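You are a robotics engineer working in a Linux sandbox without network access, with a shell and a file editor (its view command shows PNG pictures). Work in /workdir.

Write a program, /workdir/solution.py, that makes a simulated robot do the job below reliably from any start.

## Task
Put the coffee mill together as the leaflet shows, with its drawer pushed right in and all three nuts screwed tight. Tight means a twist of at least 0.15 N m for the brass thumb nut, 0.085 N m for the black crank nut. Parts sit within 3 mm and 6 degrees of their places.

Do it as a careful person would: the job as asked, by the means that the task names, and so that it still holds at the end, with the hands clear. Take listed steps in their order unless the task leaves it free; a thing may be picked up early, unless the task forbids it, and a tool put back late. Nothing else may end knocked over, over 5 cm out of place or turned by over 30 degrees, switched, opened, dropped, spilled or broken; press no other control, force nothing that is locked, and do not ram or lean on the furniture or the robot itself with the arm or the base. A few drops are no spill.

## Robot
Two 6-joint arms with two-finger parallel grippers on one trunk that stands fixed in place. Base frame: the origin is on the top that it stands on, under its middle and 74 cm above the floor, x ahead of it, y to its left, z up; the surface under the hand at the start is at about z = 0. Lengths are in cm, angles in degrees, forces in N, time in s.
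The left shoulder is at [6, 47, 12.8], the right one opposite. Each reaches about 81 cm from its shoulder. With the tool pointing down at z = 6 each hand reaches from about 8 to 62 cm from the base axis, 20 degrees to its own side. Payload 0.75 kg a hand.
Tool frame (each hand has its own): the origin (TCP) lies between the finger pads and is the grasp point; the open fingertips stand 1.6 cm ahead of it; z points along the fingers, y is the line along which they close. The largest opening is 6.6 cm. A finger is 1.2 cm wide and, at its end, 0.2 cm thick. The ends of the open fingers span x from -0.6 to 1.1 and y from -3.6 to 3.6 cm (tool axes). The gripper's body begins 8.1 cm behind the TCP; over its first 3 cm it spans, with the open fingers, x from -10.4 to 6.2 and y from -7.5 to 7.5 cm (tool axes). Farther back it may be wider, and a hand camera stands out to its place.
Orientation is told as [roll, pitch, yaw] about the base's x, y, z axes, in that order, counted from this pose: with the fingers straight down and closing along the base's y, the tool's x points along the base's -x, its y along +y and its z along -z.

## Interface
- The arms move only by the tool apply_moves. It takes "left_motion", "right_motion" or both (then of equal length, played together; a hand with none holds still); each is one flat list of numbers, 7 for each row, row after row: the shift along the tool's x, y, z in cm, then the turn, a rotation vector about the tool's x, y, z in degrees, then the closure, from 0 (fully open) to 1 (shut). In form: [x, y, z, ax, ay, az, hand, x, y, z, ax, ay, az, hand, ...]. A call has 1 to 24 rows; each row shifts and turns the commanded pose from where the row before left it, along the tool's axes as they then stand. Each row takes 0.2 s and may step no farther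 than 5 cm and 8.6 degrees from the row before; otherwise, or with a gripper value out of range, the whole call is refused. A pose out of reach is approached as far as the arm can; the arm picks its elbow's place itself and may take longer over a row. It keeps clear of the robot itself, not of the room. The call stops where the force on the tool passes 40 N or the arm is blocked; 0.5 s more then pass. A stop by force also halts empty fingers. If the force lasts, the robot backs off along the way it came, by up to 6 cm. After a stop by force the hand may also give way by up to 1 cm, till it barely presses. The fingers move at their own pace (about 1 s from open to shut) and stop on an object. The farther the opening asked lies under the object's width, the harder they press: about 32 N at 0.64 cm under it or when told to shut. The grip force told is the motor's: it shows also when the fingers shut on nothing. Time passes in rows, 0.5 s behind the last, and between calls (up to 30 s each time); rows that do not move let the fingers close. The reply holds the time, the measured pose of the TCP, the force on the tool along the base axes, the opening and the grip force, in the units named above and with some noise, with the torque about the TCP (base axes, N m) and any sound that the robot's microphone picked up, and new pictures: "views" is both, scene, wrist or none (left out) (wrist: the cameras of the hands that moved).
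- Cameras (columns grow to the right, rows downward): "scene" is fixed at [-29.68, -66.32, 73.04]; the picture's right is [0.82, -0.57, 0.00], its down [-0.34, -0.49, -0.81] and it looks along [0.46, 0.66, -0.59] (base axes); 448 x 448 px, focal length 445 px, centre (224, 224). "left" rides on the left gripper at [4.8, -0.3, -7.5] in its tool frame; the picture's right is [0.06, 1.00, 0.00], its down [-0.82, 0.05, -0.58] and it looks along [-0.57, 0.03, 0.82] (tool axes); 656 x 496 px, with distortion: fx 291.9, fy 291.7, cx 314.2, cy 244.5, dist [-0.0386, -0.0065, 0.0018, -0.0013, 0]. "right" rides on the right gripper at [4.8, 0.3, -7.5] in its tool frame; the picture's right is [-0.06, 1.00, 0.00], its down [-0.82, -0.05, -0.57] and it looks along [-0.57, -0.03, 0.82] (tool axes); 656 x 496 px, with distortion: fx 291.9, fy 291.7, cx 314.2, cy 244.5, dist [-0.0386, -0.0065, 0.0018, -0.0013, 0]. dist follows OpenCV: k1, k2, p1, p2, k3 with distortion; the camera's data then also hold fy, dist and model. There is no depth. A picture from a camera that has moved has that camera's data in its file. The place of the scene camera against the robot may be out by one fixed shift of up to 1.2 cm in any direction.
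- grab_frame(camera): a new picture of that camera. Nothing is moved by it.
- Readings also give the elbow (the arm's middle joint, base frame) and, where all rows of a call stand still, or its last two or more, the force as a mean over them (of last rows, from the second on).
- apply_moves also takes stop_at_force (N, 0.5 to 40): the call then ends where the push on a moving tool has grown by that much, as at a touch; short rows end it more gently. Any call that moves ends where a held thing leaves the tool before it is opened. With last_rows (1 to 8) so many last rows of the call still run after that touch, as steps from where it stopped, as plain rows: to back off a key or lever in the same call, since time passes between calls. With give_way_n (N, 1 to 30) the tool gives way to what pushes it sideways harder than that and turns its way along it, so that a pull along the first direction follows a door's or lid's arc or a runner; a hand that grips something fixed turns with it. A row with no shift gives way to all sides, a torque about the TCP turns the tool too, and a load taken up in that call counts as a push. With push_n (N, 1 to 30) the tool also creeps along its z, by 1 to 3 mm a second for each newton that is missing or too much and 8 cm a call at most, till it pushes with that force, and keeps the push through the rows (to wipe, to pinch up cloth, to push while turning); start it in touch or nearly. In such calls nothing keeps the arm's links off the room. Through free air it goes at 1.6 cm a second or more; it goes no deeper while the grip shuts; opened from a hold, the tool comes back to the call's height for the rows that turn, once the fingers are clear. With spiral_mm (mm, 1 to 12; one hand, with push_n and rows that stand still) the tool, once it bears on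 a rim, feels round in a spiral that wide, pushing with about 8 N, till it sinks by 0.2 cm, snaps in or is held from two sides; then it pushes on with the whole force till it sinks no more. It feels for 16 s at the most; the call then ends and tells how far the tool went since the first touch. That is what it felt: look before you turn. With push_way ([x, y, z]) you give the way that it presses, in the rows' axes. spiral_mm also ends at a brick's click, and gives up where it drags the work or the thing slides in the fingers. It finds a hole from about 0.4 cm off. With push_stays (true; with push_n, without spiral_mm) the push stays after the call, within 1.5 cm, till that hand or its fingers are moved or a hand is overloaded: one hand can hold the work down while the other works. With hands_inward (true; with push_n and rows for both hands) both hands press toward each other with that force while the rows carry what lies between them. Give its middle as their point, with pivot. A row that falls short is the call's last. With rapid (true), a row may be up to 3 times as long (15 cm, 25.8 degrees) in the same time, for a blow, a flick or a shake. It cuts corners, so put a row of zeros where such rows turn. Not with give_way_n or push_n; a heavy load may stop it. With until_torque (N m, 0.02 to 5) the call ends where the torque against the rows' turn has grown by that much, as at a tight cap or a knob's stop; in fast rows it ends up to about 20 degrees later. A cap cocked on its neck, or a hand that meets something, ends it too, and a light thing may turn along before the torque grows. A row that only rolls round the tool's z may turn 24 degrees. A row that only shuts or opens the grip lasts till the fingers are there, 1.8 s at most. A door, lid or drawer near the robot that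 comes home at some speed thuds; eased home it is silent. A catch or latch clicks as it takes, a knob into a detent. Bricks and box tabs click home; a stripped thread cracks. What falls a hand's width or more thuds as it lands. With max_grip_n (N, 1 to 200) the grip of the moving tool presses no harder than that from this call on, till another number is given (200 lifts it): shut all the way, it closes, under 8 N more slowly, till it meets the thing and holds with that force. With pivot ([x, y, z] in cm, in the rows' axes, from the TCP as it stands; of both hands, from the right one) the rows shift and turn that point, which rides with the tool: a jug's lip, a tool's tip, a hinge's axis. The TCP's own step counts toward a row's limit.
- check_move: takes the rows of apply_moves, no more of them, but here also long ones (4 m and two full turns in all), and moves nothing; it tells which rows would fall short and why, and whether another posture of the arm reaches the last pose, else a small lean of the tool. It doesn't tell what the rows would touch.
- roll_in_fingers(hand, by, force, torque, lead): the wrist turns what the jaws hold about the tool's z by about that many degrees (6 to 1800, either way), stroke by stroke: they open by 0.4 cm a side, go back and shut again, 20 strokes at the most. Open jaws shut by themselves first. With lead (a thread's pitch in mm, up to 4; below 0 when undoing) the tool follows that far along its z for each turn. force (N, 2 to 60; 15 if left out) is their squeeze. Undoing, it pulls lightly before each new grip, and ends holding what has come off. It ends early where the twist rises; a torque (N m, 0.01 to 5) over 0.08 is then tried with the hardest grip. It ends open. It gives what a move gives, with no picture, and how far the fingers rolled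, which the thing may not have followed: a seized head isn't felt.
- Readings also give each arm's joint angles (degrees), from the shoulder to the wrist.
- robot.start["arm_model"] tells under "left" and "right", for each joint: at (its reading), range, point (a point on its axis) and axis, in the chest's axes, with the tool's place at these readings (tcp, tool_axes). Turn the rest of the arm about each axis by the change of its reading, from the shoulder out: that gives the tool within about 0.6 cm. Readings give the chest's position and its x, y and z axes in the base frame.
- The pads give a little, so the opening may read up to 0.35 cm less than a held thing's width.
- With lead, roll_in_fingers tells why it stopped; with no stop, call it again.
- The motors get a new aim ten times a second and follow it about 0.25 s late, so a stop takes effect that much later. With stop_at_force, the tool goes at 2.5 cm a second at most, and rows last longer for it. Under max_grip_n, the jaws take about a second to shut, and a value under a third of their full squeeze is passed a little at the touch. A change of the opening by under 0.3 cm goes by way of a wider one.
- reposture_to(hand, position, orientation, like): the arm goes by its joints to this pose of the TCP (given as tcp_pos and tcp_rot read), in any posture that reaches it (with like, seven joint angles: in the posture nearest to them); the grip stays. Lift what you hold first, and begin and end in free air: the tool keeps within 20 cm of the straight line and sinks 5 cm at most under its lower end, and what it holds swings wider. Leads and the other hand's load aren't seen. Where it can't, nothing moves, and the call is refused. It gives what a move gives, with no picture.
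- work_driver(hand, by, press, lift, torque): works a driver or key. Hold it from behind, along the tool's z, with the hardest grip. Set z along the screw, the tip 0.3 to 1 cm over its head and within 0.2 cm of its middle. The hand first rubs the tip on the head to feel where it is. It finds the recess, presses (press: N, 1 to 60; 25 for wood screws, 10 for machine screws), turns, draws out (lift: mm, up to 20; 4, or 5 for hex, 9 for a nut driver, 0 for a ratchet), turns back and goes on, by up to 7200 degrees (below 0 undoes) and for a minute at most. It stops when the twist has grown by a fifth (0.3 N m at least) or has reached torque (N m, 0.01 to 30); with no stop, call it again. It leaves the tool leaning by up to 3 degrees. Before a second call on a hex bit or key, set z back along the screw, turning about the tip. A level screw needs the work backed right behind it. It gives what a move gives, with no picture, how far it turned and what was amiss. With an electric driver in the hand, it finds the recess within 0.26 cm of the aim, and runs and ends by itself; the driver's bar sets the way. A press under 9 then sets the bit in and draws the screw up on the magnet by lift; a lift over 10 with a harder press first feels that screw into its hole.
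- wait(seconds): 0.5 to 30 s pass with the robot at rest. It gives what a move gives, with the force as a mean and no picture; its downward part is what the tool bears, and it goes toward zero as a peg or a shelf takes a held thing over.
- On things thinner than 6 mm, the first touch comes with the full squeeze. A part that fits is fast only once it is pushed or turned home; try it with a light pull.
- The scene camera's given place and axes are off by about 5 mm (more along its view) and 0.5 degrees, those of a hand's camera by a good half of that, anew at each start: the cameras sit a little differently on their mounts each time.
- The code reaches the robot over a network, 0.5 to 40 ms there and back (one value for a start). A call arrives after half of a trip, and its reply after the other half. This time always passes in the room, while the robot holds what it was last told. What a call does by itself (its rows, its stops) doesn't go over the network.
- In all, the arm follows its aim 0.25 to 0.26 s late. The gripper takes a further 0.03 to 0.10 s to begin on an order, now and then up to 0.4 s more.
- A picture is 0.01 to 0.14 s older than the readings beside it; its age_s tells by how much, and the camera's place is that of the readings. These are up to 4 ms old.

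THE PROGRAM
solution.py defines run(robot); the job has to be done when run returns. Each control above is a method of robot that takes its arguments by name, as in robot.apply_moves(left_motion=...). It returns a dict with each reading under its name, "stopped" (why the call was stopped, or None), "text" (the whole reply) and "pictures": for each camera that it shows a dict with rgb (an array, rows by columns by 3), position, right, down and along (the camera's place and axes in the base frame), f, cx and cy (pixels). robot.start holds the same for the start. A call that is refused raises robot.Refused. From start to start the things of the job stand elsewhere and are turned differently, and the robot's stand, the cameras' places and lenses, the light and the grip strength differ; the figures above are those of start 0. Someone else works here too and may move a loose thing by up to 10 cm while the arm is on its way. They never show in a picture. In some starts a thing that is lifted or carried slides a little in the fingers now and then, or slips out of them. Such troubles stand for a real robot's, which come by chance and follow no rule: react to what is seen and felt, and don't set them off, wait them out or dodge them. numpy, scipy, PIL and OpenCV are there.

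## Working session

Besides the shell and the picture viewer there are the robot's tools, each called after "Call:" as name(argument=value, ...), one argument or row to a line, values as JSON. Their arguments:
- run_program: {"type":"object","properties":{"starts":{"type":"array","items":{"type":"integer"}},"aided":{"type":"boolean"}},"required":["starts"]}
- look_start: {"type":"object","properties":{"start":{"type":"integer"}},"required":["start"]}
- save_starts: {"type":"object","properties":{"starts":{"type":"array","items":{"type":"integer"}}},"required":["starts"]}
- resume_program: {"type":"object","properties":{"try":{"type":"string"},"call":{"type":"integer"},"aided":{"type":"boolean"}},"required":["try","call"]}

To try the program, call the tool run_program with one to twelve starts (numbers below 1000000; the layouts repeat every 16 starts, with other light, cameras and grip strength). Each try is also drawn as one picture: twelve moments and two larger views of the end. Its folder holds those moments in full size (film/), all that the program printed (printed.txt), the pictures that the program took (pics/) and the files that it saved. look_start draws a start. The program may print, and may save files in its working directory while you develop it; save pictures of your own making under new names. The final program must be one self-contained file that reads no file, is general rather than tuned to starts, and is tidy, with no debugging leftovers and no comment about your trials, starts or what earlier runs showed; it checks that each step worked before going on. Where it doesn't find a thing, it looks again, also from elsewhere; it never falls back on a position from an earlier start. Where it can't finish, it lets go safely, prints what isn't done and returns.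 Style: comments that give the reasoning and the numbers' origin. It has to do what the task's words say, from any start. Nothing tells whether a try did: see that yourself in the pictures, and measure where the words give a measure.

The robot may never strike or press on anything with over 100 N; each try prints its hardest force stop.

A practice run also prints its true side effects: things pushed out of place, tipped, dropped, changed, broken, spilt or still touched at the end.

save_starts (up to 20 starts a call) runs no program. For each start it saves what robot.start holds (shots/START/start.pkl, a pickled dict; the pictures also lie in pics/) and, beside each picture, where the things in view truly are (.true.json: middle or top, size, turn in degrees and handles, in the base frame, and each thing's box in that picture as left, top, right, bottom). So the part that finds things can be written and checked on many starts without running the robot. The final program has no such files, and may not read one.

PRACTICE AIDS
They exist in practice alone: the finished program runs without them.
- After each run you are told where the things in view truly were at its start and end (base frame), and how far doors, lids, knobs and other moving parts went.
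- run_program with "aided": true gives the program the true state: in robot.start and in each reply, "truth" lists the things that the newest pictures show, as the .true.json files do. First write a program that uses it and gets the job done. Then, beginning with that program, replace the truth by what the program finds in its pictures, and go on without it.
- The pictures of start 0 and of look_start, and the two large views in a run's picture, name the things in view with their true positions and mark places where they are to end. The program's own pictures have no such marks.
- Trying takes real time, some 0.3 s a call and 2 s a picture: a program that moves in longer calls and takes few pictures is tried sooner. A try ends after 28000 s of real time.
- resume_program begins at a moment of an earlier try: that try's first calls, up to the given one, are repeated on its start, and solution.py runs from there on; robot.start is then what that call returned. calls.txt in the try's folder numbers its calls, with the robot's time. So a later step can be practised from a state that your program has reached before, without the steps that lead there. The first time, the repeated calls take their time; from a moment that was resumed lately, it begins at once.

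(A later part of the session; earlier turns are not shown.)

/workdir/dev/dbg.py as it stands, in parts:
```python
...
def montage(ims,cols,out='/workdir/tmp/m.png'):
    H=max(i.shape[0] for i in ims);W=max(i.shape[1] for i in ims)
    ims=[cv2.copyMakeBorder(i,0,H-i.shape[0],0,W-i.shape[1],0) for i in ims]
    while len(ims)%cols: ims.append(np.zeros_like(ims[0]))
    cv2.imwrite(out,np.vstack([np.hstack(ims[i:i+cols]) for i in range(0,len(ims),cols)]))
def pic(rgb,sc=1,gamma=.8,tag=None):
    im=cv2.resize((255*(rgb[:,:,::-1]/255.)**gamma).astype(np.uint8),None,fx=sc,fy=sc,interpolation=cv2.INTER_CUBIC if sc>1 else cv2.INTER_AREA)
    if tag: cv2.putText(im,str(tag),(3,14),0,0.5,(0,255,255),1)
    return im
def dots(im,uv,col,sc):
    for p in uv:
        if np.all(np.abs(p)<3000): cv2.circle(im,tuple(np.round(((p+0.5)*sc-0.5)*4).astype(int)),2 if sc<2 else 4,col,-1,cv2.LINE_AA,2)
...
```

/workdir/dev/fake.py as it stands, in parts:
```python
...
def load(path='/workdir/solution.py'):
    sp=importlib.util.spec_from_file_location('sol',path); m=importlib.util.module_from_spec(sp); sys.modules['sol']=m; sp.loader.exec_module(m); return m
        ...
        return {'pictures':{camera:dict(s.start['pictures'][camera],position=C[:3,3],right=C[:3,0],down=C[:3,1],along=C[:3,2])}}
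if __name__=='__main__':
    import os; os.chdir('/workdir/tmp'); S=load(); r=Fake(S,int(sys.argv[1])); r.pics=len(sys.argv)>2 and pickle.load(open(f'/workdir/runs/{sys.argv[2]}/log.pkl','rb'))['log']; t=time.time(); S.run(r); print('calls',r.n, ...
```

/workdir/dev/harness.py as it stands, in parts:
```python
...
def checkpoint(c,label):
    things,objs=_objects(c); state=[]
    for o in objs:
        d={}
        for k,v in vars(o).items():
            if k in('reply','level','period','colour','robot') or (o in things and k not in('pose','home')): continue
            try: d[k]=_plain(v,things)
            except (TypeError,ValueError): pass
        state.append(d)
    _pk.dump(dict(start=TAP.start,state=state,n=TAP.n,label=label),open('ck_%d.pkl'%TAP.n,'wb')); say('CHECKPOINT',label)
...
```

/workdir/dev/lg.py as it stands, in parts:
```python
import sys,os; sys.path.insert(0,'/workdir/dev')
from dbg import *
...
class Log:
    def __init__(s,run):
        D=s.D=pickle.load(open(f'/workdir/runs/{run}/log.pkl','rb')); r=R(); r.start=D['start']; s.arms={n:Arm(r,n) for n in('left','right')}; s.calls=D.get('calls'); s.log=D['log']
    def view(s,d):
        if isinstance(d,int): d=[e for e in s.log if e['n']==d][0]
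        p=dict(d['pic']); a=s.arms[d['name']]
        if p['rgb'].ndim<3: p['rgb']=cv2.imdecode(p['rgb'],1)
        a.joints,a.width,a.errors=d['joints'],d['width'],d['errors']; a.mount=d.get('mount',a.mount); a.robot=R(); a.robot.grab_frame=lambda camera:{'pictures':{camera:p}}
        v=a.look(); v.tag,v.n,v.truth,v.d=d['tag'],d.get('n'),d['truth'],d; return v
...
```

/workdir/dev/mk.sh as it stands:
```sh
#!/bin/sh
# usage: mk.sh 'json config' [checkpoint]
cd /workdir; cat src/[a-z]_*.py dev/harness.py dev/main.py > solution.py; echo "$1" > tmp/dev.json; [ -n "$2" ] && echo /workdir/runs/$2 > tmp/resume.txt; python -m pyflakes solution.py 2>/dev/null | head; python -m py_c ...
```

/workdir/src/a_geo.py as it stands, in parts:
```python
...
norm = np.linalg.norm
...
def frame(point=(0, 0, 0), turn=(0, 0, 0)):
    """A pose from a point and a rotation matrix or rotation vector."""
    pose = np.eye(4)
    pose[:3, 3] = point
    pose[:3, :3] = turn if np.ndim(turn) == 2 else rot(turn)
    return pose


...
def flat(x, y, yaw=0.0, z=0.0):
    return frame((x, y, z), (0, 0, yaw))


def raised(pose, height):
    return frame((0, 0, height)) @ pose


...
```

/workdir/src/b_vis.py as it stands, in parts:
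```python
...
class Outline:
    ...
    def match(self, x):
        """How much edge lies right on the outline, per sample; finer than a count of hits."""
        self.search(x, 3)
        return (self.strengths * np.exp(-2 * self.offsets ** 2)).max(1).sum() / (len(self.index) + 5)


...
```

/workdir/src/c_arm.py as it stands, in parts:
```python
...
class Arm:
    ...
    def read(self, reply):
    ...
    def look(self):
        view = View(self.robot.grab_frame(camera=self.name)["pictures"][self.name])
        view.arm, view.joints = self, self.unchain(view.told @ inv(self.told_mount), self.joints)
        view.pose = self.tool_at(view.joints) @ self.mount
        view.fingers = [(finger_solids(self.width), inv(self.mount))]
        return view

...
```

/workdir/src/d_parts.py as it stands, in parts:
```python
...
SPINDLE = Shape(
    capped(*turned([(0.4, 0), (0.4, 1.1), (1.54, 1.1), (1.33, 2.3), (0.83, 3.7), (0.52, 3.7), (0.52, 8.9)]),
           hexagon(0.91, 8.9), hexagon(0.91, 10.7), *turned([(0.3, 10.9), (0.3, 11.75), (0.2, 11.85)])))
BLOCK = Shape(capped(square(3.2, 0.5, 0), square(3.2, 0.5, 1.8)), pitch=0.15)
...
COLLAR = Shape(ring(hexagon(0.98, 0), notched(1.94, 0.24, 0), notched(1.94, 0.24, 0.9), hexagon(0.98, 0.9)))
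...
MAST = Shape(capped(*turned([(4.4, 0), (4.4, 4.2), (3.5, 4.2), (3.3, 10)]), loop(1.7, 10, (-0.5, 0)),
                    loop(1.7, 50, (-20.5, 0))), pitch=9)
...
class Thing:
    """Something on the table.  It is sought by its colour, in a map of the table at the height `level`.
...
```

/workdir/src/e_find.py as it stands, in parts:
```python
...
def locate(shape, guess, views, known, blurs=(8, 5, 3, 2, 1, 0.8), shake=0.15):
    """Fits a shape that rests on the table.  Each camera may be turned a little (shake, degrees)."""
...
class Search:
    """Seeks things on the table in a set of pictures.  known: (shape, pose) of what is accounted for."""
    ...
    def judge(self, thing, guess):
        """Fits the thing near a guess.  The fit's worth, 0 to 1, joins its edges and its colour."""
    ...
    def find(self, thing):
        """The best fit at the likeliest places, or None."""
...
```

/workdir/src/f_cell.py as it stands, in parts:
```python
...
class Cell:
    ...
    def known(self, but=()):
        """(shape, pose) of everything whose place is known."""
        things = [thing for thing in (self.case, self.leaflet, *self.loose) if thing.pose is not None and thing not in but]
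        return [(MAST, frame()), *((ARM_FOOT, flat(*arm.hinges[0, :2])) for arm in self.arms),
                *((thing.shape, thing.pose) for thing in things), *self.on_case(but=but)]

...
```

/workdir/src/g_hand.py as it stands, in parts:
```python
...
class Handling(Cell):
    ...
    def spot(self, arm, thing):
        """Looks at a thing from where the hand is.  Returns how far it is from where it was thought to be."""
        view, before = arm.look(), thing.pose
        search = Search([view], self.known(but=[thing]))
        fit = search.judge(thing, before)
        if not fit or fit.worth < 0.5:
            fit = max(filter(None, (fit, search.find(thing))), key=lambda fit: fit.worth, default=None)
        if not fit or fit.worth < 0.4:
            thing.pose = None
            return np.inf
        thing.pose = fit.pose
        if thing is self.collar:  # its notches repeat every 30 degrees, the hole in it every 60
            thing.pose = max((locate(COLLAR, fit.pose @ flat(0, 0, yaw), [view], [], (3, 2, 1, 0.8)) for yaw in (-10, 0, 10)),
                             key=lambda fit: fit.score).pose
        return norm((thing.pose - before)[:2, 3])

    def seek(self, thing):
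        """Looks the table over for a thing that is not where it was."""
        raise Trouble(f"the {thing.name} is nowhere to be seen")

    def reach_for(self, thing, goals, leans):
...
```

```bash
cd /workdir; sed -i "s/if k in('reply','level','period','colour','robot')/if k in('reply','level','period','colour','robot','arms')/" dev/harness.py; dev/mk.sh '{}'; rm tmp/trace.txt; timeout 500 python dev/fake.py 8 009_start8 2>&1 | tail -20; tail -30 tmp/trace.txt
```

```text
survey 0; FAILED spindle Trouble('the spindle is nowhere to be seen')
calls 23 sim 64.5 cpu 24.807240962982178
[62 0] DONE survey None cpu 30
[62 0] CHECKPOINT survey
[67 0] reach_for  -> left (-0.17 -0.30 7.48 y-120.0 t0.0)
[68 0] spot left spindle -> inf None 0.22
[68 0] Traceback (most recent call last):
  File "/workdir/solution.py", line 1500, in run
    TAP.tag=name; r=f(); say('DONE',name,_show(r),'cpu %.0f'%(_tm.process_time()-t0)); print(name,'%.0f'%TAP.t,end='; '); checkpoint(c,name)
                    ~^^
  File "/workdir/solution.py", line 1385, in <lambda>
    ("spindle", lambda: self.mount(self.spindle, seat(6.4), 3.6, [1.1])),
                        ~~~~~~~~~~^^^^^^^^^^^^^^^^^^^^^^^^^^^^^^^^^^^^^
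  File "/workdir/solution.py", line 1342, in mount
    arm, seat = self.bring(part, part.alike(seat), clear + 1.2)
                ~~~~~~~~~~^^^^^^^^^^^^^^^^^^^^^^^^^^^^^^^^^^^^^
  File "/workdir/solution.py", line 1332, in bring
    arm = self.take(part, goals, **how)
  File "/workdir/solution.py", line 1186, in take
    self.seek(thing)
    ~~~~~~~~~^^^^^^^
  File "/workdir/solution.py", line 1165, in seek
    raise Trouble(f"the {thing.name} is nowhere to be seen")
sol.Trouble: the spindle is nowhere to be seen
```

Call:
run_program(
  starts=[0,1,2,4],
  aided=true,
)

```text
start 0: the program ran to its end; ended at 96 s after 70 calls; force stops 0; side effects: none; picture: runs/013_start0/film.png
truly, at the start (base frame, cm): small grounds drawer middle [9.1, 15.6, 2.4], turned -88.0 degrees; steel burr spindle middle [1.5, 29.5, 6.6], turned -79.0 degrees; grey ring burr middle [12.3, 27.6, 1.1], turned -86.0 degrees; green iron hopper middle [27.8, 21.8, 2.0], turned -92.0 degrees; white bearing bush middle [14.3, -25.2, 1.0], turned -126.0 degrees; brass hopper cover middle [23.4, -15.8, 0.6], turned -102.0 degrees; black notched collar middle [18.8, -30.9, 0.5], turned -74.0 degrees; balanced steel crank middle [13.9, -15.5, 1.6], turned -98.0 degrees; brass thumb nut middle [8.4, -8.2, 1.3], turned -90.0 degrees; brass thumb nut middle [-2.2, -17.1, 1.3], turned -64.0 degrees; black crank nut middle [2.6, -12.1, 1.0], turned -107.0 degrees; leaflet middle [41.2, -26.6, 13.3], turned -93.0 degrees
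truly, at the end (base frame, cm): small grounds drawer middle [9.1, 15.6, 2.4], turned -88.0 degrees; steel burr spindle middle [1.5, 29.5, 6.6], turned -79.0 degrees; grey ring burr middle [12.3, 27.6, 1.1], turned -86.0 degrees; green iron hopper middle [27.8, 21.8, 2.0], turned -92.0 degrees; white bearing bush middle [14.3, -25.2, 1.0], turned -126.0 degrees; brass hopper cover middle [23.4, -15.8, 0.6], turned -102.0 degrees; black notched collar middle [18.8, -30.9, 0.5], turned -74.0 degrees; balanced steel crank middle [13.9, -15.5, 1.6], turned -98.0 degrees; brass thumb nut middle [8.4, -8.2, 1.3], turned -90.0 degrees; brass thumb nut middle [-2.2, -17.1, 1.3], turned -64.0 degrees; black crank nut middle [2.6, -12.1, 1.0], turned -107.0 degrees; beech spindle block middle [1.5, 29.5, 0.9], turned -79.0 degrees; leaflet middle [41.2, -26.6, 13.3], turned -93.0 degrees; cherry mill case middle [18.5, 2.0, 5.9], turned -90.0 degrees
survey 69; FAILED spindle Trouble('the spindle is nowhere to be seen')

start 1: the program ran to its end; ended at 109 s after 75 calls; force stops 0; side effects: none; picture: runs/013_start1/film.png
truly, at the start (base frame, cm): small grounds drawer middle [10.5, 16.7, 2.4], turned -90.0 degrees; steel burr spindle middle [1.1, 28.6, 6.6], turned -66.0 degrees; green iron hopper middle [23.8, 22.7, 2.0], turned -95.0 degrees; white bearing bush middle [20.2, -20.6, 1.0], turned -92.0 degrees; brass hopper cover middle [23.8, -13.1, 0.6], turned -86.0 degrees; black notched collar middle [20.5, -26.7, 0.5], turned -92.0 degrees; balanced steel crank middle [15.8, -16.8, 1.6], turned -87.0 degrees; brass thumb nut middle [9.2, -11.1, 1.3], turned -103.0 degrees; brass thumb nut middle [6.2, -18.8, 1.3], turned -110.0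 degrees; black crank nut middle [2.5, -28.1, 1.0], turned -71.0 degrees; leaflet middle [41.1, -31.1, 13.3], turned -88.0 degrees
truly, at the end (base frame, cm): small grounds drawer middle [10.5, 16.7, 2.4], turned -90.0 degrees; steel burr spindle middle [1.1, 28.6, 6.6], turned -66.0 degrees; grey ring burr middle [11.0, 34.2, 1.1], turned -94.0 degrees; green iron hopper middle [23.8, 22.7, 2.0], turned -95.0 degrees; white bearing bush middle [20.2, -20.6, 1.0], turned -92.0 degrees; brass hopper cover middle [23.8, -13.1, 0.6], turned -86.0 degrees; black notched collar middle [20.5, -26.7, 0.5], turned -92.0 degrees; balanced steel crank middle [15.8, -16.8, 1.6], turned -87.0 degrees; brass thumb nut middle [9.2, -11.1, 1.3], turned -103.0 degrees; brass thumb nut middle [6.2, -18.8, 1.3], turned -110.0 degrees; black crank nut middle [2.5, -28.1, 1.0], turned -71.0 degrees; beech spindle block middle [1.1, 28.6, 0.9], turned -66.0 degrees; leaflet middle [41.1, -31.1, 13.3], turned -88.0 degrees; cherry mill case middle [18.5, 2.0, 5.9], turned -90.0 degrees
survey 78; FAILED spindle Trouble('the spindle is nowhere to be seen')

start 2: the program ran to its end; ended at 90 s after 67 calls; force stops 0; side effects: none; picture: runs/013_start2/film.png
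truly, at the start (base frame, cm): small grounds drawer middle [12.5, 11.9, 2.4], turned -85.0 degrees; steel burr spindle middle [4.1, 23.8, 6.6], turned -113.0 degrees; grey ring burr middle [25.4, 14.4, 1.1], turned -57.0 degrees; green iron hopper middle [38.1, 8.9, 2.0], turned -70.0 degrees; white bearing bush middle [2.5, -23.0, 1.0], turned -126.0 degrees; brass hopper cover middle [23.8, -19.0, 0.6], turned -105.0 degrees; black notched collar middle [23.4, -31.6, 0.5], turned -65.0 degrees; balanced steel crank middle [9.7, -19.9, 1.6], turned -76.0 degrees; brass thumb nut middle [6.6, -5.8, 1.3], turned -68.0 degrees; black crank nut middle [4.9, -29.9, 1.0], turned -62.0 degrees; leaflet middle [41.1, -27.5, 13.3], turned -91.0 degrees; cherry mill case middle [18.5, -3.0, 5.9], turned -90.0 degrees
truly, at the end (base frame, cm): small grounds drawer middle [12.5, 11.9, 2.4], turned -85.0 degrees; steel burr spindle middle [4.1, 23.8, 6.6], turned -113.0 degrees; grey ring burr middle [25.4, 14.4, 1.1], turned -57.0 degrees; green iron hopper middle [38.1, 8.9, 2.0], turned -70.0 degrees; white bearing bush middle [2.5, -23.0, 1.0], turned -126.0 degrees; brass hopper cover middle [23.8, -19.0, 0.6], turned -105.0 degrees; black notched collar middle [23.4, -31.6, 0.5], turned -65.0 degrees; balanced steel crank middle [9.7, -19.9, 1.6], turned -76.0 degrees; brass thumb nut middle [6.6, -5.8, 1.3], turned -68.0 degrees; black crank nut middle [4.9, -29.9, 1.0], turned -62.0 degrees; beech spindle block middle [4.1, 23.8, 0.9], turned -113.0 degrees; leaflet middle [41.1, -27.5, 13.3], turned -91.0 degrees; cherry mill case middle [18.5, -3.0, 5.9], turned -90.0 degrees
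survey 66; FAILED spindle Trouble('the spindle is nowhere to be seen')

start 4: the program ran to its end; ended at 90 s after 66 calls; force stops 0; side effects: none; picture: runs/013_start4/film.png
truly, at the start (base frame, cm): small grounds drawer middle [6.3, 16.7, 2.4], turned -83.0 degrees; steel burr spindle middle [4.7, 27.3, 6.6], turned -115.0 degrees; grey ring burr middle [14.2, 27.4, 1.1], turned -72.0 degrees; green iron hopper middle [32.3, 24.0, 2.0], turned -91.0 degrees; white bearing bush middle [11.7, -28.3, 1.0], turned -101.0 degrees; brass hopper cover middle [23.2, -17.0, 0.6], turned -92.0 degrees; black notched collar middle [20.3, -29.6, 0.5], turned -109.0 degrees; balanced steel crank middle [12.1, -15.1, 1.6], turned -123.0 degrees; brass thumb nut middle [7.3, -5.5, 1.3], turned -63.0 degrees; brass thumb nut middle [-1.1, -18.9, 1.3], turned -72.0 degrees; black crank nut middle [1.1, -25.0, 1.0], turned -54.0 degrees; leaflet middle [41.3, -30.7, 13.3], turned -91.0 degrees
truly, at the end (base frame, cm): small grounds drawer middle [6.3, 16.7, 2.4], turned -83.0 degrees; steel burr spindle middle [4.7, 27.3, 6.6], turned -115.0 degrees; grey ring burr middle [14.2, 27.4, 1.1], turned -72.0 degrees; green iron hopper middle [32.3, 24.0, 2.0], turned -91.0 degrees; white bearing bush middle [11.7, -28.3, 1.0], turned -101.0 degrees; brass hopper cover middle [23.2, -17.0, 0.6], turned -92.0 degrees; black notched collar middle [20.3, -29.6, 0.5], turned -109.0 degrees; balanced steel crank middle [12.1, -15.1, 1.6], turned -123.0 degrees; brass thumb nut middle [7.3, -5.5, 1.3], turned -63.0 degrees; brass thumb nut middle [-1.1, -18.9, 1.3], turned -72.0 degrees; black crank nut middle [1.1, -25.0, 1.0], turned -54.0 degrees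; beech spindle block middle [4.7, 27.3, 0.9], turned -115.0 degrees; leaflet middle [41.3, -30.7, 13.3], turned -91.0 degrees; cherry mill case middle [18.5, 2.0, 5.9], turned -90.0 degrees
survey 65; FAILED spindle Trouble('the spindle is nowhere to be seen')
```

```bash
cd /workdir; tail -n 14 runs/013_start0/trace.txt | cut -c1-200 | head -4; cat > dev/show.py <<'E'
"""show.py run n [n...] [-z] [-a]: logged views with the last fit of each shape"""
import sys; sys.path.insert(0,'/workdir/dev')
from dbg import *
def show(run,ns,zoom=False,sc=1,dot=True,D=None):
    D=D or pickle.load(open(f'/workdir/runs/{run}/log.pkl','rb')); out=[]
    for n in ns:
        d=D['log'][n] if n<0 else [e for e in D['log'] if e['n']==n][0]; n=d['n']; rgb=cv2.imdecode(d['pic']['rgb'],1)
        best={}
        for f in D['fits']:
            for o in f:
                if o[0]==n and (o[1] not in best or o[2]>=best[o[1]][2]-.02): best[o[1]]=o
        lo,hi=np.array([0,0]),np.array([656,330]); s=sc
        if zoom:
            pts=np.concatenate([o[3].astype(float) for k,o in best.items() if zoom is True or k in zoom] or [np.array([[200,100],[450,300.]])])
            lo,hi=np.maximum(pts.min(0)-25,0),np.minimum(pts.max(0)+25,[656,496]); s=min(5,600*sc/(hi-lo).max())
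        im=pic(rgb,s,.7)
        if dot:
          for o in best.values():
            dots(im,o[3][o[4]].astype(float),(0,255,255),s); dots(im,o[3][~o[4]].astype(float),(255,0,255),s)
        im=im[int(lo[1]*s):int(hi[1]*s),int(lo[0]*s):int(hi[0]*s)].copy()
        cv2.putText(im,'%s %d '%(run[-7:],n)+' '.join('%s %.2f'%(k[:5],o[2]) for k,o in best.items()),(3,14),0,.45,(255,255,255),1); out.append(im)
    return out
if __name__=='__main__':
    ims=[]; zoom=False; sc=1; dot=True; cols=2
    for a in sys.argv[1:]:
        if a=='-z': zoom=True
        elif a.startswith('-z'): zoom=a[2:].split(',')
        elif a.startswith('-s'): sc=float(a[2:])
        elif a.startswith('-c'): cols=int(a[2:])
        elif a=='-n': dot=False
        else:
            run,ns=a.split(':'); run=run if '_' in run else run.replace('s','_start'); ims+=show(run,[int(x) for x in ns.split(',')],zoom,sc,dot)
    montage(ims,min(cols,len(ims)))
E
python dev/show.py 013s0:-1 013s1:-1 013s2:-1 013s4:-1
```

```text
    ("spindle", lambda: self.mount(self.spindle, seat(6.4), 3.6, [1.1])),
                        ~~~~~~~~~~^^^^^^^^^^^^^^^^^^^^^^^^^^^^^^^^^^^^^
  File "solution.py", line 1342, in mount
    arm, seat = self.bring(part, part.alike(seat), clear + 1.2)
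```

View /workdir/tmp/m.png

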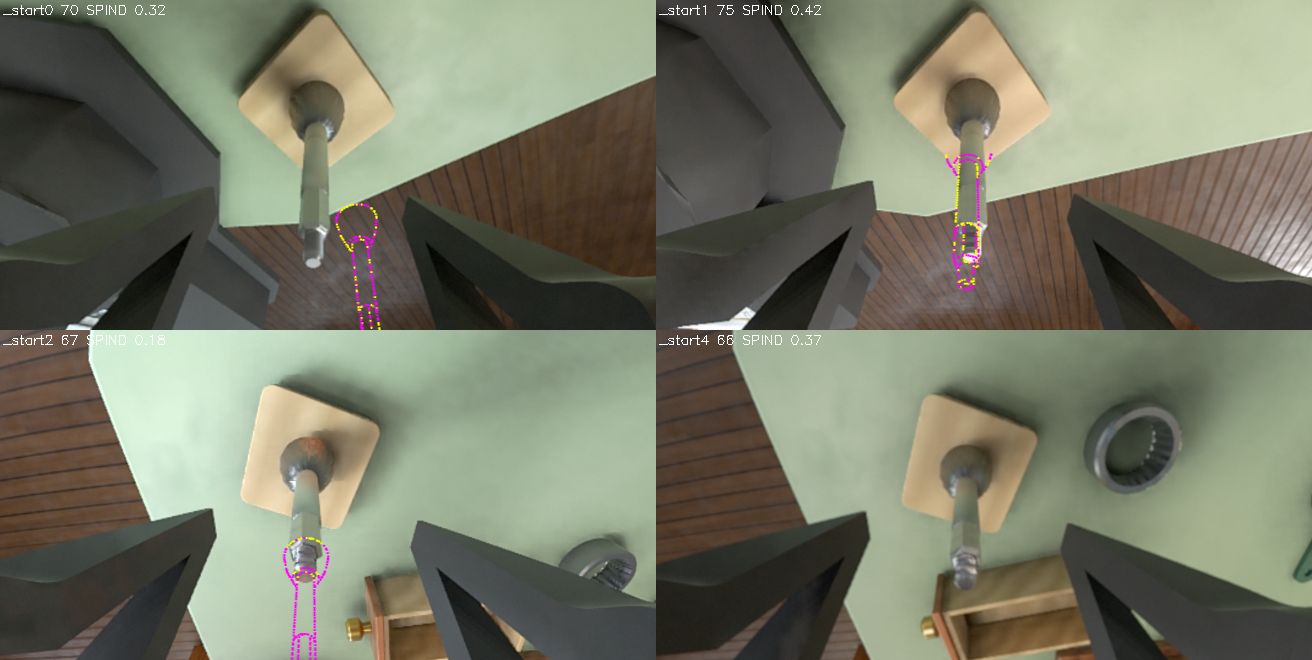

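```bash
cd /workdir; python - <<'E'
import re
p='src/g_hand.py'; s=open(p).read()
old=s[s.index("        view, before = arm.look(), thing.pose\n"):s.index("    def seek(")]
new='''        view, before = arm.look(), thing.pose
        sought = self.block if thing is self.spindle else thing  # polished steel shows less well than its block
        search = Search([view], self.known(but=[thing, sought]))
        fit = search.judge(sought, sought.pose)
        if not fit or fit.worth < 0.5:
            fit = max(filter(None, (fit, search.find(sought))), key=lambda fit: fit.worth, default=None)
        if not fit or fit.worth < 0.4:
            thing.pose = sought.pose = None
            return np.inf
        sought.pose = fit.pose
        if thing is self.spindle:
            thing.pose = raised(fit.pose, 0.7)
        if thing is self.collar:  # its notches repeat every 30 degrees, the hole in it every 60
            thing.pose = max((locate(COLLAR, fit.pose @ flat(0, 0, yaw), [view], [], (3, 2, 1, 0.8)) for yaw in (-10, 0, 10)),
                             key=lambda fit: fit.score).pose
        return norm((thing.pose - before)[:2, 3])

'''
s=s.replace(old,new); open(p,'w').write(s)
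E
cat > dev/t23.py <<'E'
from lg import *
for run in ('013_start0','013_start1','013_start2','013_start4'):
    L=Log(run); v=L.view(L.log[-1]); P=dict(map(true_pose,v.truth))
    s=Search([v],[(MAST,frame())]); th=Thing('b',BLOCK,'beech',1.5,90)
    f=s.judge(th,P['spindle block']); print(run,f.score,f.worth,f.count,f.x, [ (t['name'],t['tilt']) for t in v.truth if 'spindle' in t['name']])
    for yaw in (0,15,30,45):
        g=locate(SPINDLE,raised(f.pose,.7)@flat(0,0,yaw),[v],[(BLOCK,f.pose)],(3,2,1,.8)); print('  ',yaw,'%.2f'%g.score,g.x[:4],'%.3f'%g.outlines[0].match(g.x))
E
cd dev; python t23.py
```

```text
013_start0 0.7943548387096774 0.7334896382893449 243 [ 0.49  0.05 -0.17 -0.19  0.37  0.22] [('steel burr spindle', 0), ('beech spindle block', 0)]
   0 0.71 [ 0.04 -0.02 -0.02  1.18] 0.391
   15 0.73 [  0.04  -0.02  -0.01 -13.51] 0.391
   30 0.71 [  0.05  -0.02  -0.   -28.22] 0.395
   45 0.72 [ 0.04 -0.02 -0.02 15.96] 0.395
013_start1 0.7670682730923695 0.7111118827018538 244 [ 0.08  0.6  -0.01 -0.06  0.28  0.22] [('steel burr spindle', 0), ('beech spindle block', 0)]
   0 0.77 [-0.   -0.02 -0.01  1.56] 0.372
   15 0.75 [ -0.    -0.02  -0.01 -13.13] 0.373
   30 0.74 [ 0.02 -0.06  0.03  1.45] 0.398
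   45 0.78 [-0.01 -0.02 -0.03 16.17] 0.374
013_start2 0.9230769230769231 0.7779788276186723 190 [-0.01 -0.06 -0.02  0.51 -0.48 -0.1 ] [('steel burr spindle', 0), ('beech spindle block', 0)]
   0 0.77 [ 0.05 -0.24  0.03 -0.  ] 0.325
   15 0.77 [  0.06  -0.23   0.06 -14.78] 0.345
   30 0.72 [ 0.05 -0.2   0.06 20.81] 0.325
   45 0.78 [ 0.05 -0.24  0.04 14.54] 0.329
013_start4 0.7170731707317073 0.664110070044818 200 [-0.13 -0.04 -0.13  0.27  0.1  -0.04] [('steel burr spindle', 0), ('beech spindle block', 0)]
   0 0.73 [ 0.03 -0.02 -0.04 -1.63] 0.298
   15 0.72 [  0.03  -0.02  -0.04 -16.34] 0.295
   30 0.71 [ 0.02  0.02  0.   15.78] 0.288
   45 0.70 [ 0.03 -0.01 -0.02 12.77] 0.287
```

```bash
cd /workdir; python - <<'E'
p='src/g_hand.py'; s=open(p).read()
s=s.replace("""            thing.pose = raised(fit.pose, 0.7)
""","""            thing.pose = locate(SPINDLE, raised(fit.pose, 0.7), [view], [(BLOCK, fit.pose)], (5, 3, 2, 1, 0.8)).pose
""");open(p,'w').write(s)
E
ls runs/013_start0; dev/mk.sh '{}' 013_start0/$(cd runs/013_start0; ls ck_*)
```

```text
calls.txt
ck_64.pkl
film
film.png
log.pkl
pics
printed.txt
solution.py
trace.txt
```

Call:
resume_program(
  try="013_start0",
  call=64,
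  aided=true,
)

```text
start 0: the program ran to its end; ended at 294 s after 198 calls; force stops 0; side effects: none; picture: runs/014_start0/film.png
truly, at the start (base frame, cm): small grounds drawer middle [9.1, 15.6, 2.4], turned -88.0 degrees; steel burr spindle middle [1.5, 29.5, 6.6], turned -79.0 degrees; grey ring burr middle [12.3, 27.6, 1.1], turned -86.0 degrees; green iron hopper middle [27.8, 21.8, 2.0], turned -92.0 degrees; white bearing bush middle [14.3, -25.2, 1.0], turned -126.0 degrees; brass hopper cover middle [23.4, -15.8, 0.6], turned -102.0 degrees; black notched collar middle [18.8, -30.9, 0.5], turned -74.0 degrees; balanced steel crank middle [13.9, -15.5, 1.6], turned -98.0 degrees; brass thumb nut middle [8.4, -8.2, 1.3], turned -90.0 degrees; brass thumb nut middle [-2.2, -17.1, 1.3], turned -64.0 degrees; black crank nut middle [2.6, -12.1, 1.0], turned -107.0 degrees; leaflet middle [41.2, -26.6, 13.3], turned -93.0 degrees
truly, at the end (base frame, cm): small grounds drawer middle [9.1, 15.6, 2.4], turned -88.0 degrees; steel burr spindle middle [18.6, 2.0, 12.2], turned 30.0 degrees; grey ring burr middle [18.5, 2.0, 9.7], turned -88.0 degrees; green iron hopper middle [18.6, 1.9, 12.0], turned 135.0 degrees; white bearing bush middle [14.3, -25.2, 1.0], turned -126.0 degrees; brass hopper cover middle [23.4, -15.8, 0.6], turned -102.0 degrees; black notched collar middle [18.8, -30.9, 0.5], turned -74.0 degrees; balanced steel crank middle [13.9, -15.5, 1.6], turned -98.0 degrees; brass thumb nut middle [9.4, 1.9, 1.3], turned -146.0 degrees; brass thumb nut middle [-2.2, -17.1, 1.3], turned -64.0 degrees; black crank nut middle [2.6, -12.1, 1.0], turned -107.0 degrees; cherry mill case middle [18.5, 2.0, 5.9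], turned -90.0 degrees; beech spindle block middle [1.5, 29.5, 0.9], turned -79.0 degrees; leaflet middle [41.2, -26.6, 13.3], turned -93.0 degrees
spindle 112; ring burr 186; hopper 237; FAILED first thumb nut Trouble("the right arm can't go straight to [13.5  7.4 18.7]")
```

```bash
cd /workdir; grep -v '^  \|Traceback' runs/014_start0/trace.txt | cut -c1-210
```

```text
[69 78] reach_for  -> left (-0.01 0.01 7.52 y135.0 t12.0)
[70 78] spot left spindle -> 0.06 (2.04 29.54 0.52 y-17.0 t0.0) 0.71 TRUE [1.5, 29.5] y-79 t0 z0.7
[71 79] settle True 1 [ 0.05 -0.01 -0.    0.2   0.13 -0.38]
[73 81] spot left spindle -> 0.12 (1.99 29.65 0.42 y-18.9 t0.0) 0.76 TRUE [1.5, 29.5] y-79 t0 z0.7
[75 83] settle True 2 [ 0.04  0.04 -0.04  0.22 -0.03 -0.1 ]
[78 85] check_load  -> fit 0.75/351 [-0.01  0.01 -0.02 -0.05  0.48 -0.49] w0.94 grasp [1.59 0.03 7.29] TRUE [1.5, 29.6] y-79 t0 z3.2
[83 90] check_load  -> fit 0.78/348 [-0.04 -0.01  0.01  0.05  0.6  -0.25] w0.94 grasp [1.62 0.01 7.28] TRUE [18.6, 2.2] y29 t1 z10.9
[83 90] sight  ->  (19.08 1.96 0.02 y0.0 t0.2) 0.80 TRUE [18.5, 2.0] y-90 t0 z0.0
[85 92] settle True 2 [ 0.02  0.02 -0.06  0.04  0.07 -0.11]
[86 92] check_load  -> fit 0.79/350 [0.   0.   0.   0.05 0.07 0.1 ] w0.94 grasp [1.62 0.01 7.28] TRUE [18.6, 2.1] y29 t1 z10.5
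[86 92] sight  ->  (19.06 1.98 0.03 y0.0 t0.1) 0.77 TRUE [18.5, 2.0] y-90 t0 z0.0
[86 92] settle True 0 [ 0.03  0.01 -0.07  0.07  0.05 -0.22]
[89 96] sink left (19.05 2.07 13.90 y-105.7 t13.1) 1.60 0.90 -> True at [ 0.12 -0.1   1.63  0.05 -0.17 -0.03] F [ 1. -3.  2.]
[90 96] check_load  -> fit 0.70/350 [ 0.    0.01 -0.   -0.02  0.03  0.17] w0.94 grasp [1.63 0.02 7.28] TRUE [18.7, 2.0] y29 t1 z8.1
[90 96] sight  ->  (19.09 1.96 0.02 y0.1 t0.2) 0.76 TRUE [18.5, 2.0] y-90 t0 z0.0
[96 101] settle False 6 [ 0.04 -0.03  0.01  0.01 -0.06  0.17]
[99 104] sink left (19.07 2.05 13.88 y-105.5 t13.2) 0.70 -> True at [-0.01 -0.05  0.58 -0.17  0.05  0.01] F [  5. -14.  -1.]
[100 105] sink left (19.07 2.05 13.88 y-105.5 t13.2) 0.20 0.60 -> True at [-0.01  0.01  0.02 -0.32 -0.23  0.11] F [ 1. -2.  4.]
[102 107] sink left (19.07 2.05 13.88 y-105.5 t13.2) -0.40 0.30 -> False at [ 0.01 -0.16 -0.17 -0.76  0.05  0.1 ] F [ 0. -3. 12.]
[107 112] sight  ->  (19.08 1.95 0.03 y-0.0 t0.3) 0.83 TRUE [18.5, 2.0] y-90 t0 z0.0
[107 112] inspect  -> fit 0.74/296 [-0.03 -0.04 -0.04  0.4   0.25  0.74] spindle (0.04 -0.03 6.36 y90.7 t0.5) TRUE [18.5, 2.0] y30 t0 z6.3
[107 112] inspect  -> fit 0.73/296 [-0.01 -0.03 -0.01  0.49  0.18  0.99] spindle (0.03 -0.01 6.39 y91.0 t0.5) TRUE [18.5, 2.0] y30 t0 z6.3
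[107 112] DONE spindle -0.17 fit 0.74/296 [-0.03 -0.04 -0.04  0.4   0.25  0.74] cpu 3
[107 112] CHECKPOINT spindle
[110 117] reach_for  -> left (0.09 -0.34 3.08 y-75.0 t0.0)
[111 117] spot left ring burr -> 0.07 (12.93 27.74 -0.01 y-0.5 t0.0) 0.79 TRUE [12.3, 27.6] y-86 t0 z0.0
[111 117] settle True 0 [-0.11 -0.05 -0.01 -0.12 -0.04  0.35]
[113 118] spot left ring burr -> 0.05 (12.97 27.78 -0.04 y0.4 t0.0) 0.79 TRUE [12.3, 27.6] y-86 t0 z0.0
[116 122] settle True 3 [-0.    0.01  0.08 -0.26  0.06  0.01]
[119 125] check_load  -> fit 0.85/441 [-0.01  0.01 -0.01  0.18 -0.67  0.31] w4.61 grasp [0.28 0.   3.06] TRUE [12.4, 27.7] y-87 t0 z2.5
[123 130] check_load  -> fit 0.85/445 [ 0.   -0.    0.   -0.04  0.09 -0.3 ] w4.61 grasp [0.28 0.   3.06] TRUE [18.5, 1.8] y-86 t2 z18.6
[123 130] sight  ->  (19.00 1.96 0.01 y-0.2 t0.1) 0.93 TRUE [18.5, 2.0] y-90 t0 z0.0
[129 135] settle False 6 [0.01 0.03 0.17 0.06 0.01 0.04]
[139 145] sink left (19.22 1.67 11.67 y-75.2 t0.6) 1.90 0.90 -> True at [ 0.07 -0.06  2.   -0.01 -0.11  0.2 ] F [ 1. -2.  3.]
[140 145] check_load  -> fit 0.72/450 [ 0.01 -0.   -0.02 -0.09  0.19  0.09] w4.61 grasp [0.3  0.   3.05] TRUE [18.7, 1.9] y-87 t1 z10.5
[140 145] sight  ->  (19.09 1.97 0.02 y0.0 t0.2) 0.86 TRUE [18.5, 2.0] y-90 t0 z0.0
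[146 151] settle False 6 [ 0.1   0.04  0.07 -0.09 -0.15  0.05]
[149 154] sink left (19.14 1.68 11.67 y-74.9 t0.2) 1.00 -> False at [ 0.    0.04  1.25  0.11 -0.08  0.27] F [-1. -1.  9.]
[152 163] feel  -> False at [-0.02  0.09  1.17  0.1   0.22  0.09]
[154 164] check_load  -> fit 0.68/463 [ 0.04  0.   -0.01  0.33 -4.45 -0.05] w4.61 grasp [ 0.19 -0.    3.03] TRUE [18.7, 1.9] y-88 t5 z10.1
[154 164] sight  ->  (19.08 1.96 0.00 y-0.0 t0.1) 0.86 TRUE [18.5, 2.0] y-90 t0 z0.0
[160 170] settle False 6 [ 0.1  -0.    0.02 -0.04 -0.01  0.08]
[161 170] check_load  -> fit 0.72/467 [-0.   -0.   -0.01  0.58 -0.8   0.89] w4.60 grasp [ 0.16 -0.03  3.01] TRUE [18.6, 1.9] y-88 t1 z10.1
[161 170] sight  ->  (19.11 1.99 0.02 y-0.1 t0.2) 0.89 TRUE [18.5, 2.0] y-90 t0 z0.0
[167 176] settle False 6 [ 0.08  0.03  0.01  0.09 -0.02  0.03]
[170 179] sink left (19.18 1.57 11.60 y-74.2 t5.5) 1.00 -> True at [-0.03  0.1   1.12  0.1  -0.01  0.27] F [ 1. -3. 10.]
[172 181] sink left (19.18 1.57 11.60 y-74.2 t5.5) 0.20 0.60 -> True at [-0.02  0.09  0.3   0.06  0.07  0.23] F [-1. -1.  9.]
[173 182] sink left (19.18 1.57 11.60 y-74.2 t5.5) -0.40 0.30 -> False at [-0.02  0.08  0.28  0.06  0.07  0.13] F [-2.  4.  8.]
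[178 186] sight  ->  (19.08 1.95 0.03 y-0.1 t0.2) 0.84 TRUE [18.5, 2.0] y-90 t0 z0.0
[178 186] inspect  -> fit 0.77/363 [-0.    0.01  0.15 -0.71  1.01 -0.18] ring burr (-0.00 0.01 8.75 y-0.2 t1.2) TRUE [18.5, 2.0] y-88 t0 z8.6
[178 186] inspect  -> fit 0.70/281 [-0.01 -0.01 -0.02 -0.06  0.03 -2.03] spindle (0.04 -0.01 6.37 y89.0 t0.5) TRUE [18.6, 2.0] y30 t0 z6.3
[178 186] DONE ring burr 0.28 fit 0.77/363 [-0.    0.01  0.15 -0.71  1.01 -0.18] cpu 7
[178 186] CHECKPOINT ring burr
[182 191] reach_for  -> left (-0.09 -0.34 4.58 y-105.0 t0.0)
[183 191] spot left hopper -> 0.05 (28.36 21.80 0.11 y88.4 t0.0) 0.81 TRUE [27.8, 21.8] y-92 t0 z0.0
[184 192] settle True 1 [ 0.02  0.    0.1   0.28  0.21 -0.06]
[186 194] spot left hopper -> 0.05 (28.41 21.82 0.12 y88.5 t0.0) 0.81 TRUE [27.8, 21.8] y-92 t0 z0.0
[190 198] settle False 4 [-0.   -0.01  0.05 -0.09  0.02 -0.01]
[193 200] check_load  -> fit 0.80/873 [ 0.01  0.    0.    0.25 -0.7   0.21] w2.62 grasp [ 0.25 -0.01  4.61] TRUE [27.8, 21.9] y-92 t0 z2.2
[199 208] check_load  -> fit 0.78/866 [-0.    0.   -0.    0.1   0.07  0.07] w2.62 grasp [ 0.25 -0.02  4.61] TRUE [18.5, 1.8] y135 t2 z18.6
[199 208] sight  ->  (19.02 1.85 -0.04 y-0.3 t0.3) 0.90 TRUE [18.5, 2.0] y-90 t0 z0.0
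[200 209] settle True 1 [-0.04 -0.01 -0.01 -0.02 -0.02 -0.2 ]
[201 209] check_load  -> fit 0.78/866 [-0.   -0.    0.    0.01 -0.01  0.01] w2.62 grasp [ 0.25 -0.02  4.61] TRUE [18.6, 1.9] y135 t0 z18.6
[201 209] sight  ->  (19.02 1.89 -0.02 y-0.3 t0.2) 0.87 TRUE [18.5, 2.0] y-90 t0 z0.0
[204 212] settle True 3 [-0.    0.01  0.   -0.03 -0.05 -0.02]
[212 220] sink left (18.92 1.81 14.59 y-150.0 t0.7) 2.20 0.90 -> True at [ 0.06 -0.03  2.22 -0.05 -0.02 -0.06] F [ 1. -6. -4.]
[213 220] check_load  -> fit 0.78/867 [ 0.    0.   -0.01  0.06  0.16 -0.05] w2.62 grasp [ 0.26 -0.02  4.61] TRUE [18.7, 1.9] y135 t0 z12.1
[213 220] sight  ->  (19.05 1.87 0.00 y-0.1 t0.3) 0.90 TRUE [18.5, 2.0] y-90 t0 z0.0
[219 226] settle False 6 [ 0.01 -0.1   0.06 -0.26 -0.11 -0.04]
[222 229] sink left (18.79 1.80 14.61 y-149.9 t0.7) 1.30 -> True at [ 0.03  0.03  1.38 -0.15  0.08  0.11] F [ 1. -2.  2.]
[224 231] sink left (18.79 1.80 14.61 y-149.9 t0.7) 0.20 0.60 -> False at [ 0.03  0.03  0.4  -0.26 -0.11  0.17] F [ 0. -0.  3.]
[226 233] sink left (18.79 1.80 14.61 y-149.9 t0.7) -0.40 0.30 -> False at [ 0.05 -0.    0.11 -0.2  -0.19  0.29] F [-0.  1.  6.]
[231 237] sight  ->  (19.04 1.87 0.02 y-0.2 t0.3) 0.85 TRUE [18.5, 2.0] y-90 t0 z0.0
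[231 237] inspect  -> fit 0.81/835 [ 0.08  0.02  0.1  -0.1  -0.02 -0.19] hopper (0.07 -0.05 10.10 y-45.2 t0.1) TRUE [18.6, 1.9] y135 t0 z10.0
[231 237] inspect  -> fit 0.70/175 [ 0.01 -0.   -0.01 -0.4  -0.34  0.51] spindle (0.04 -0.00 6.36 y89.5 t0.1) TRUE [18.6, 2.0] y30 t0 z6.3
[231 237] DONE hopper 0.11 fit 0.81/835 [ 0.08  0.02  0.1  -0.1  -0.02 -0.19] cpu 11
[231 237] CHECKPOINT hopper
[236 247] reach_for  -> right (0.00 0.00 2.68 y75.0 t0.0)
[237 247] spot right thumb nut -> 0.15 (8.72 -8.14 0.09 y0.5 t0.0) 0.80 TRUE [8.4, -8.2] y-90 t0 z0.0 TRUE [-2.2, -17.1] y-64 t0 z0.0
[238 248] settle True 1 [ 0.03 -0.05 -0.08 -0.06  0.02  0.17]
[240 250] spot right thumb nut -> 0.05 (8.69 -8.17 0.17 y0.6 t0.0) 0.85 TRUE [8.4, -8.2] y-90 t0 z0.0 TRUE [-2.2, -17.1] y-64 t0 z0.0
[241 251] settle True 1 [ 0.03 -0.04 -0.03 -0.09 -0.1  -0.21]
[244 254] check_load  -> fit 0.76/158 [ 0.02 -0.01 -0.    0.4  -0.27 -0.08] w1.95 grasp [-0.13 -0.02  2.45] TRUE [8.4, -8.4] y-90 t1 z2.6 TRUE [-2.2, -17.1] y-64 t0 z0.0
[248 257] check_load  -> fit 0.82/158 [-0.02  0.    0.02  0.05 -0.28 -0.01] w1.95 grasp [-0.15 -0.02  2.47] TRUE [12.9, 7.7] y-46 t1 z12.8 TRUE [-2.2, -17.1] y-64 t0 z0.0
[248 257] sight  ->  (19.06 1.97 0.20 y-0.4 t0.2) 0.84 TRUE [18.5, 2.0] y-90 t0 z0.0
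[254 263] settle False 6 [ 0.01  0.04  0.08  0.07 -0.04 -0.13]
[255 264] sink right (13.60 7.48 13.12 y120.0 t0.7) 0 0.25 -> False at [ 0.01  0.04  1.79  0.07 -0.04 -0.13] F [ 3. 18.  3.]
[256 283] STOP the grip shut on nothing
[256 283] [-0.21 -0.23  2.25] ['fingers rolled: 190.0', 'strokes: 2', 'stopped: the grip shut on nothing']
[257 285] STOP the jaws are shut, and hold nothing
[257 285] [-0.21 -0.22  2.23] ['fingers rolled: 0.0', 'strokes: 0', 'stopped: the jaws are shut, and hold nothing']
[258 287] STOP the jaws are shut, and hold nothing
[258 287] [-0.21 -0.22  2.22] ['fingers rolled: 0.0', 'strokes: 0', 'stopped: the jaws are shut, and hold nothing']
[259 289] STOP the jaws are shut, and hold nothing
[259 289] [-0.21 -0.21  2.2 ] ['fingers rolled: 0.0', 'strokes: 0', 'stopped: the jaws are shut, and hold nothing']
[260 291] STOP the jaws are shut, and hold nothing
[260 291] [-0.2  -0.23  2.19] ['fingers rolled: 0.0', 'strokes: 0', 'stopped: the jaws are shut, and hold nothing']
<run_path>.Trouble: the right arm can't go straight to [13.5  7.4 18.7]
```

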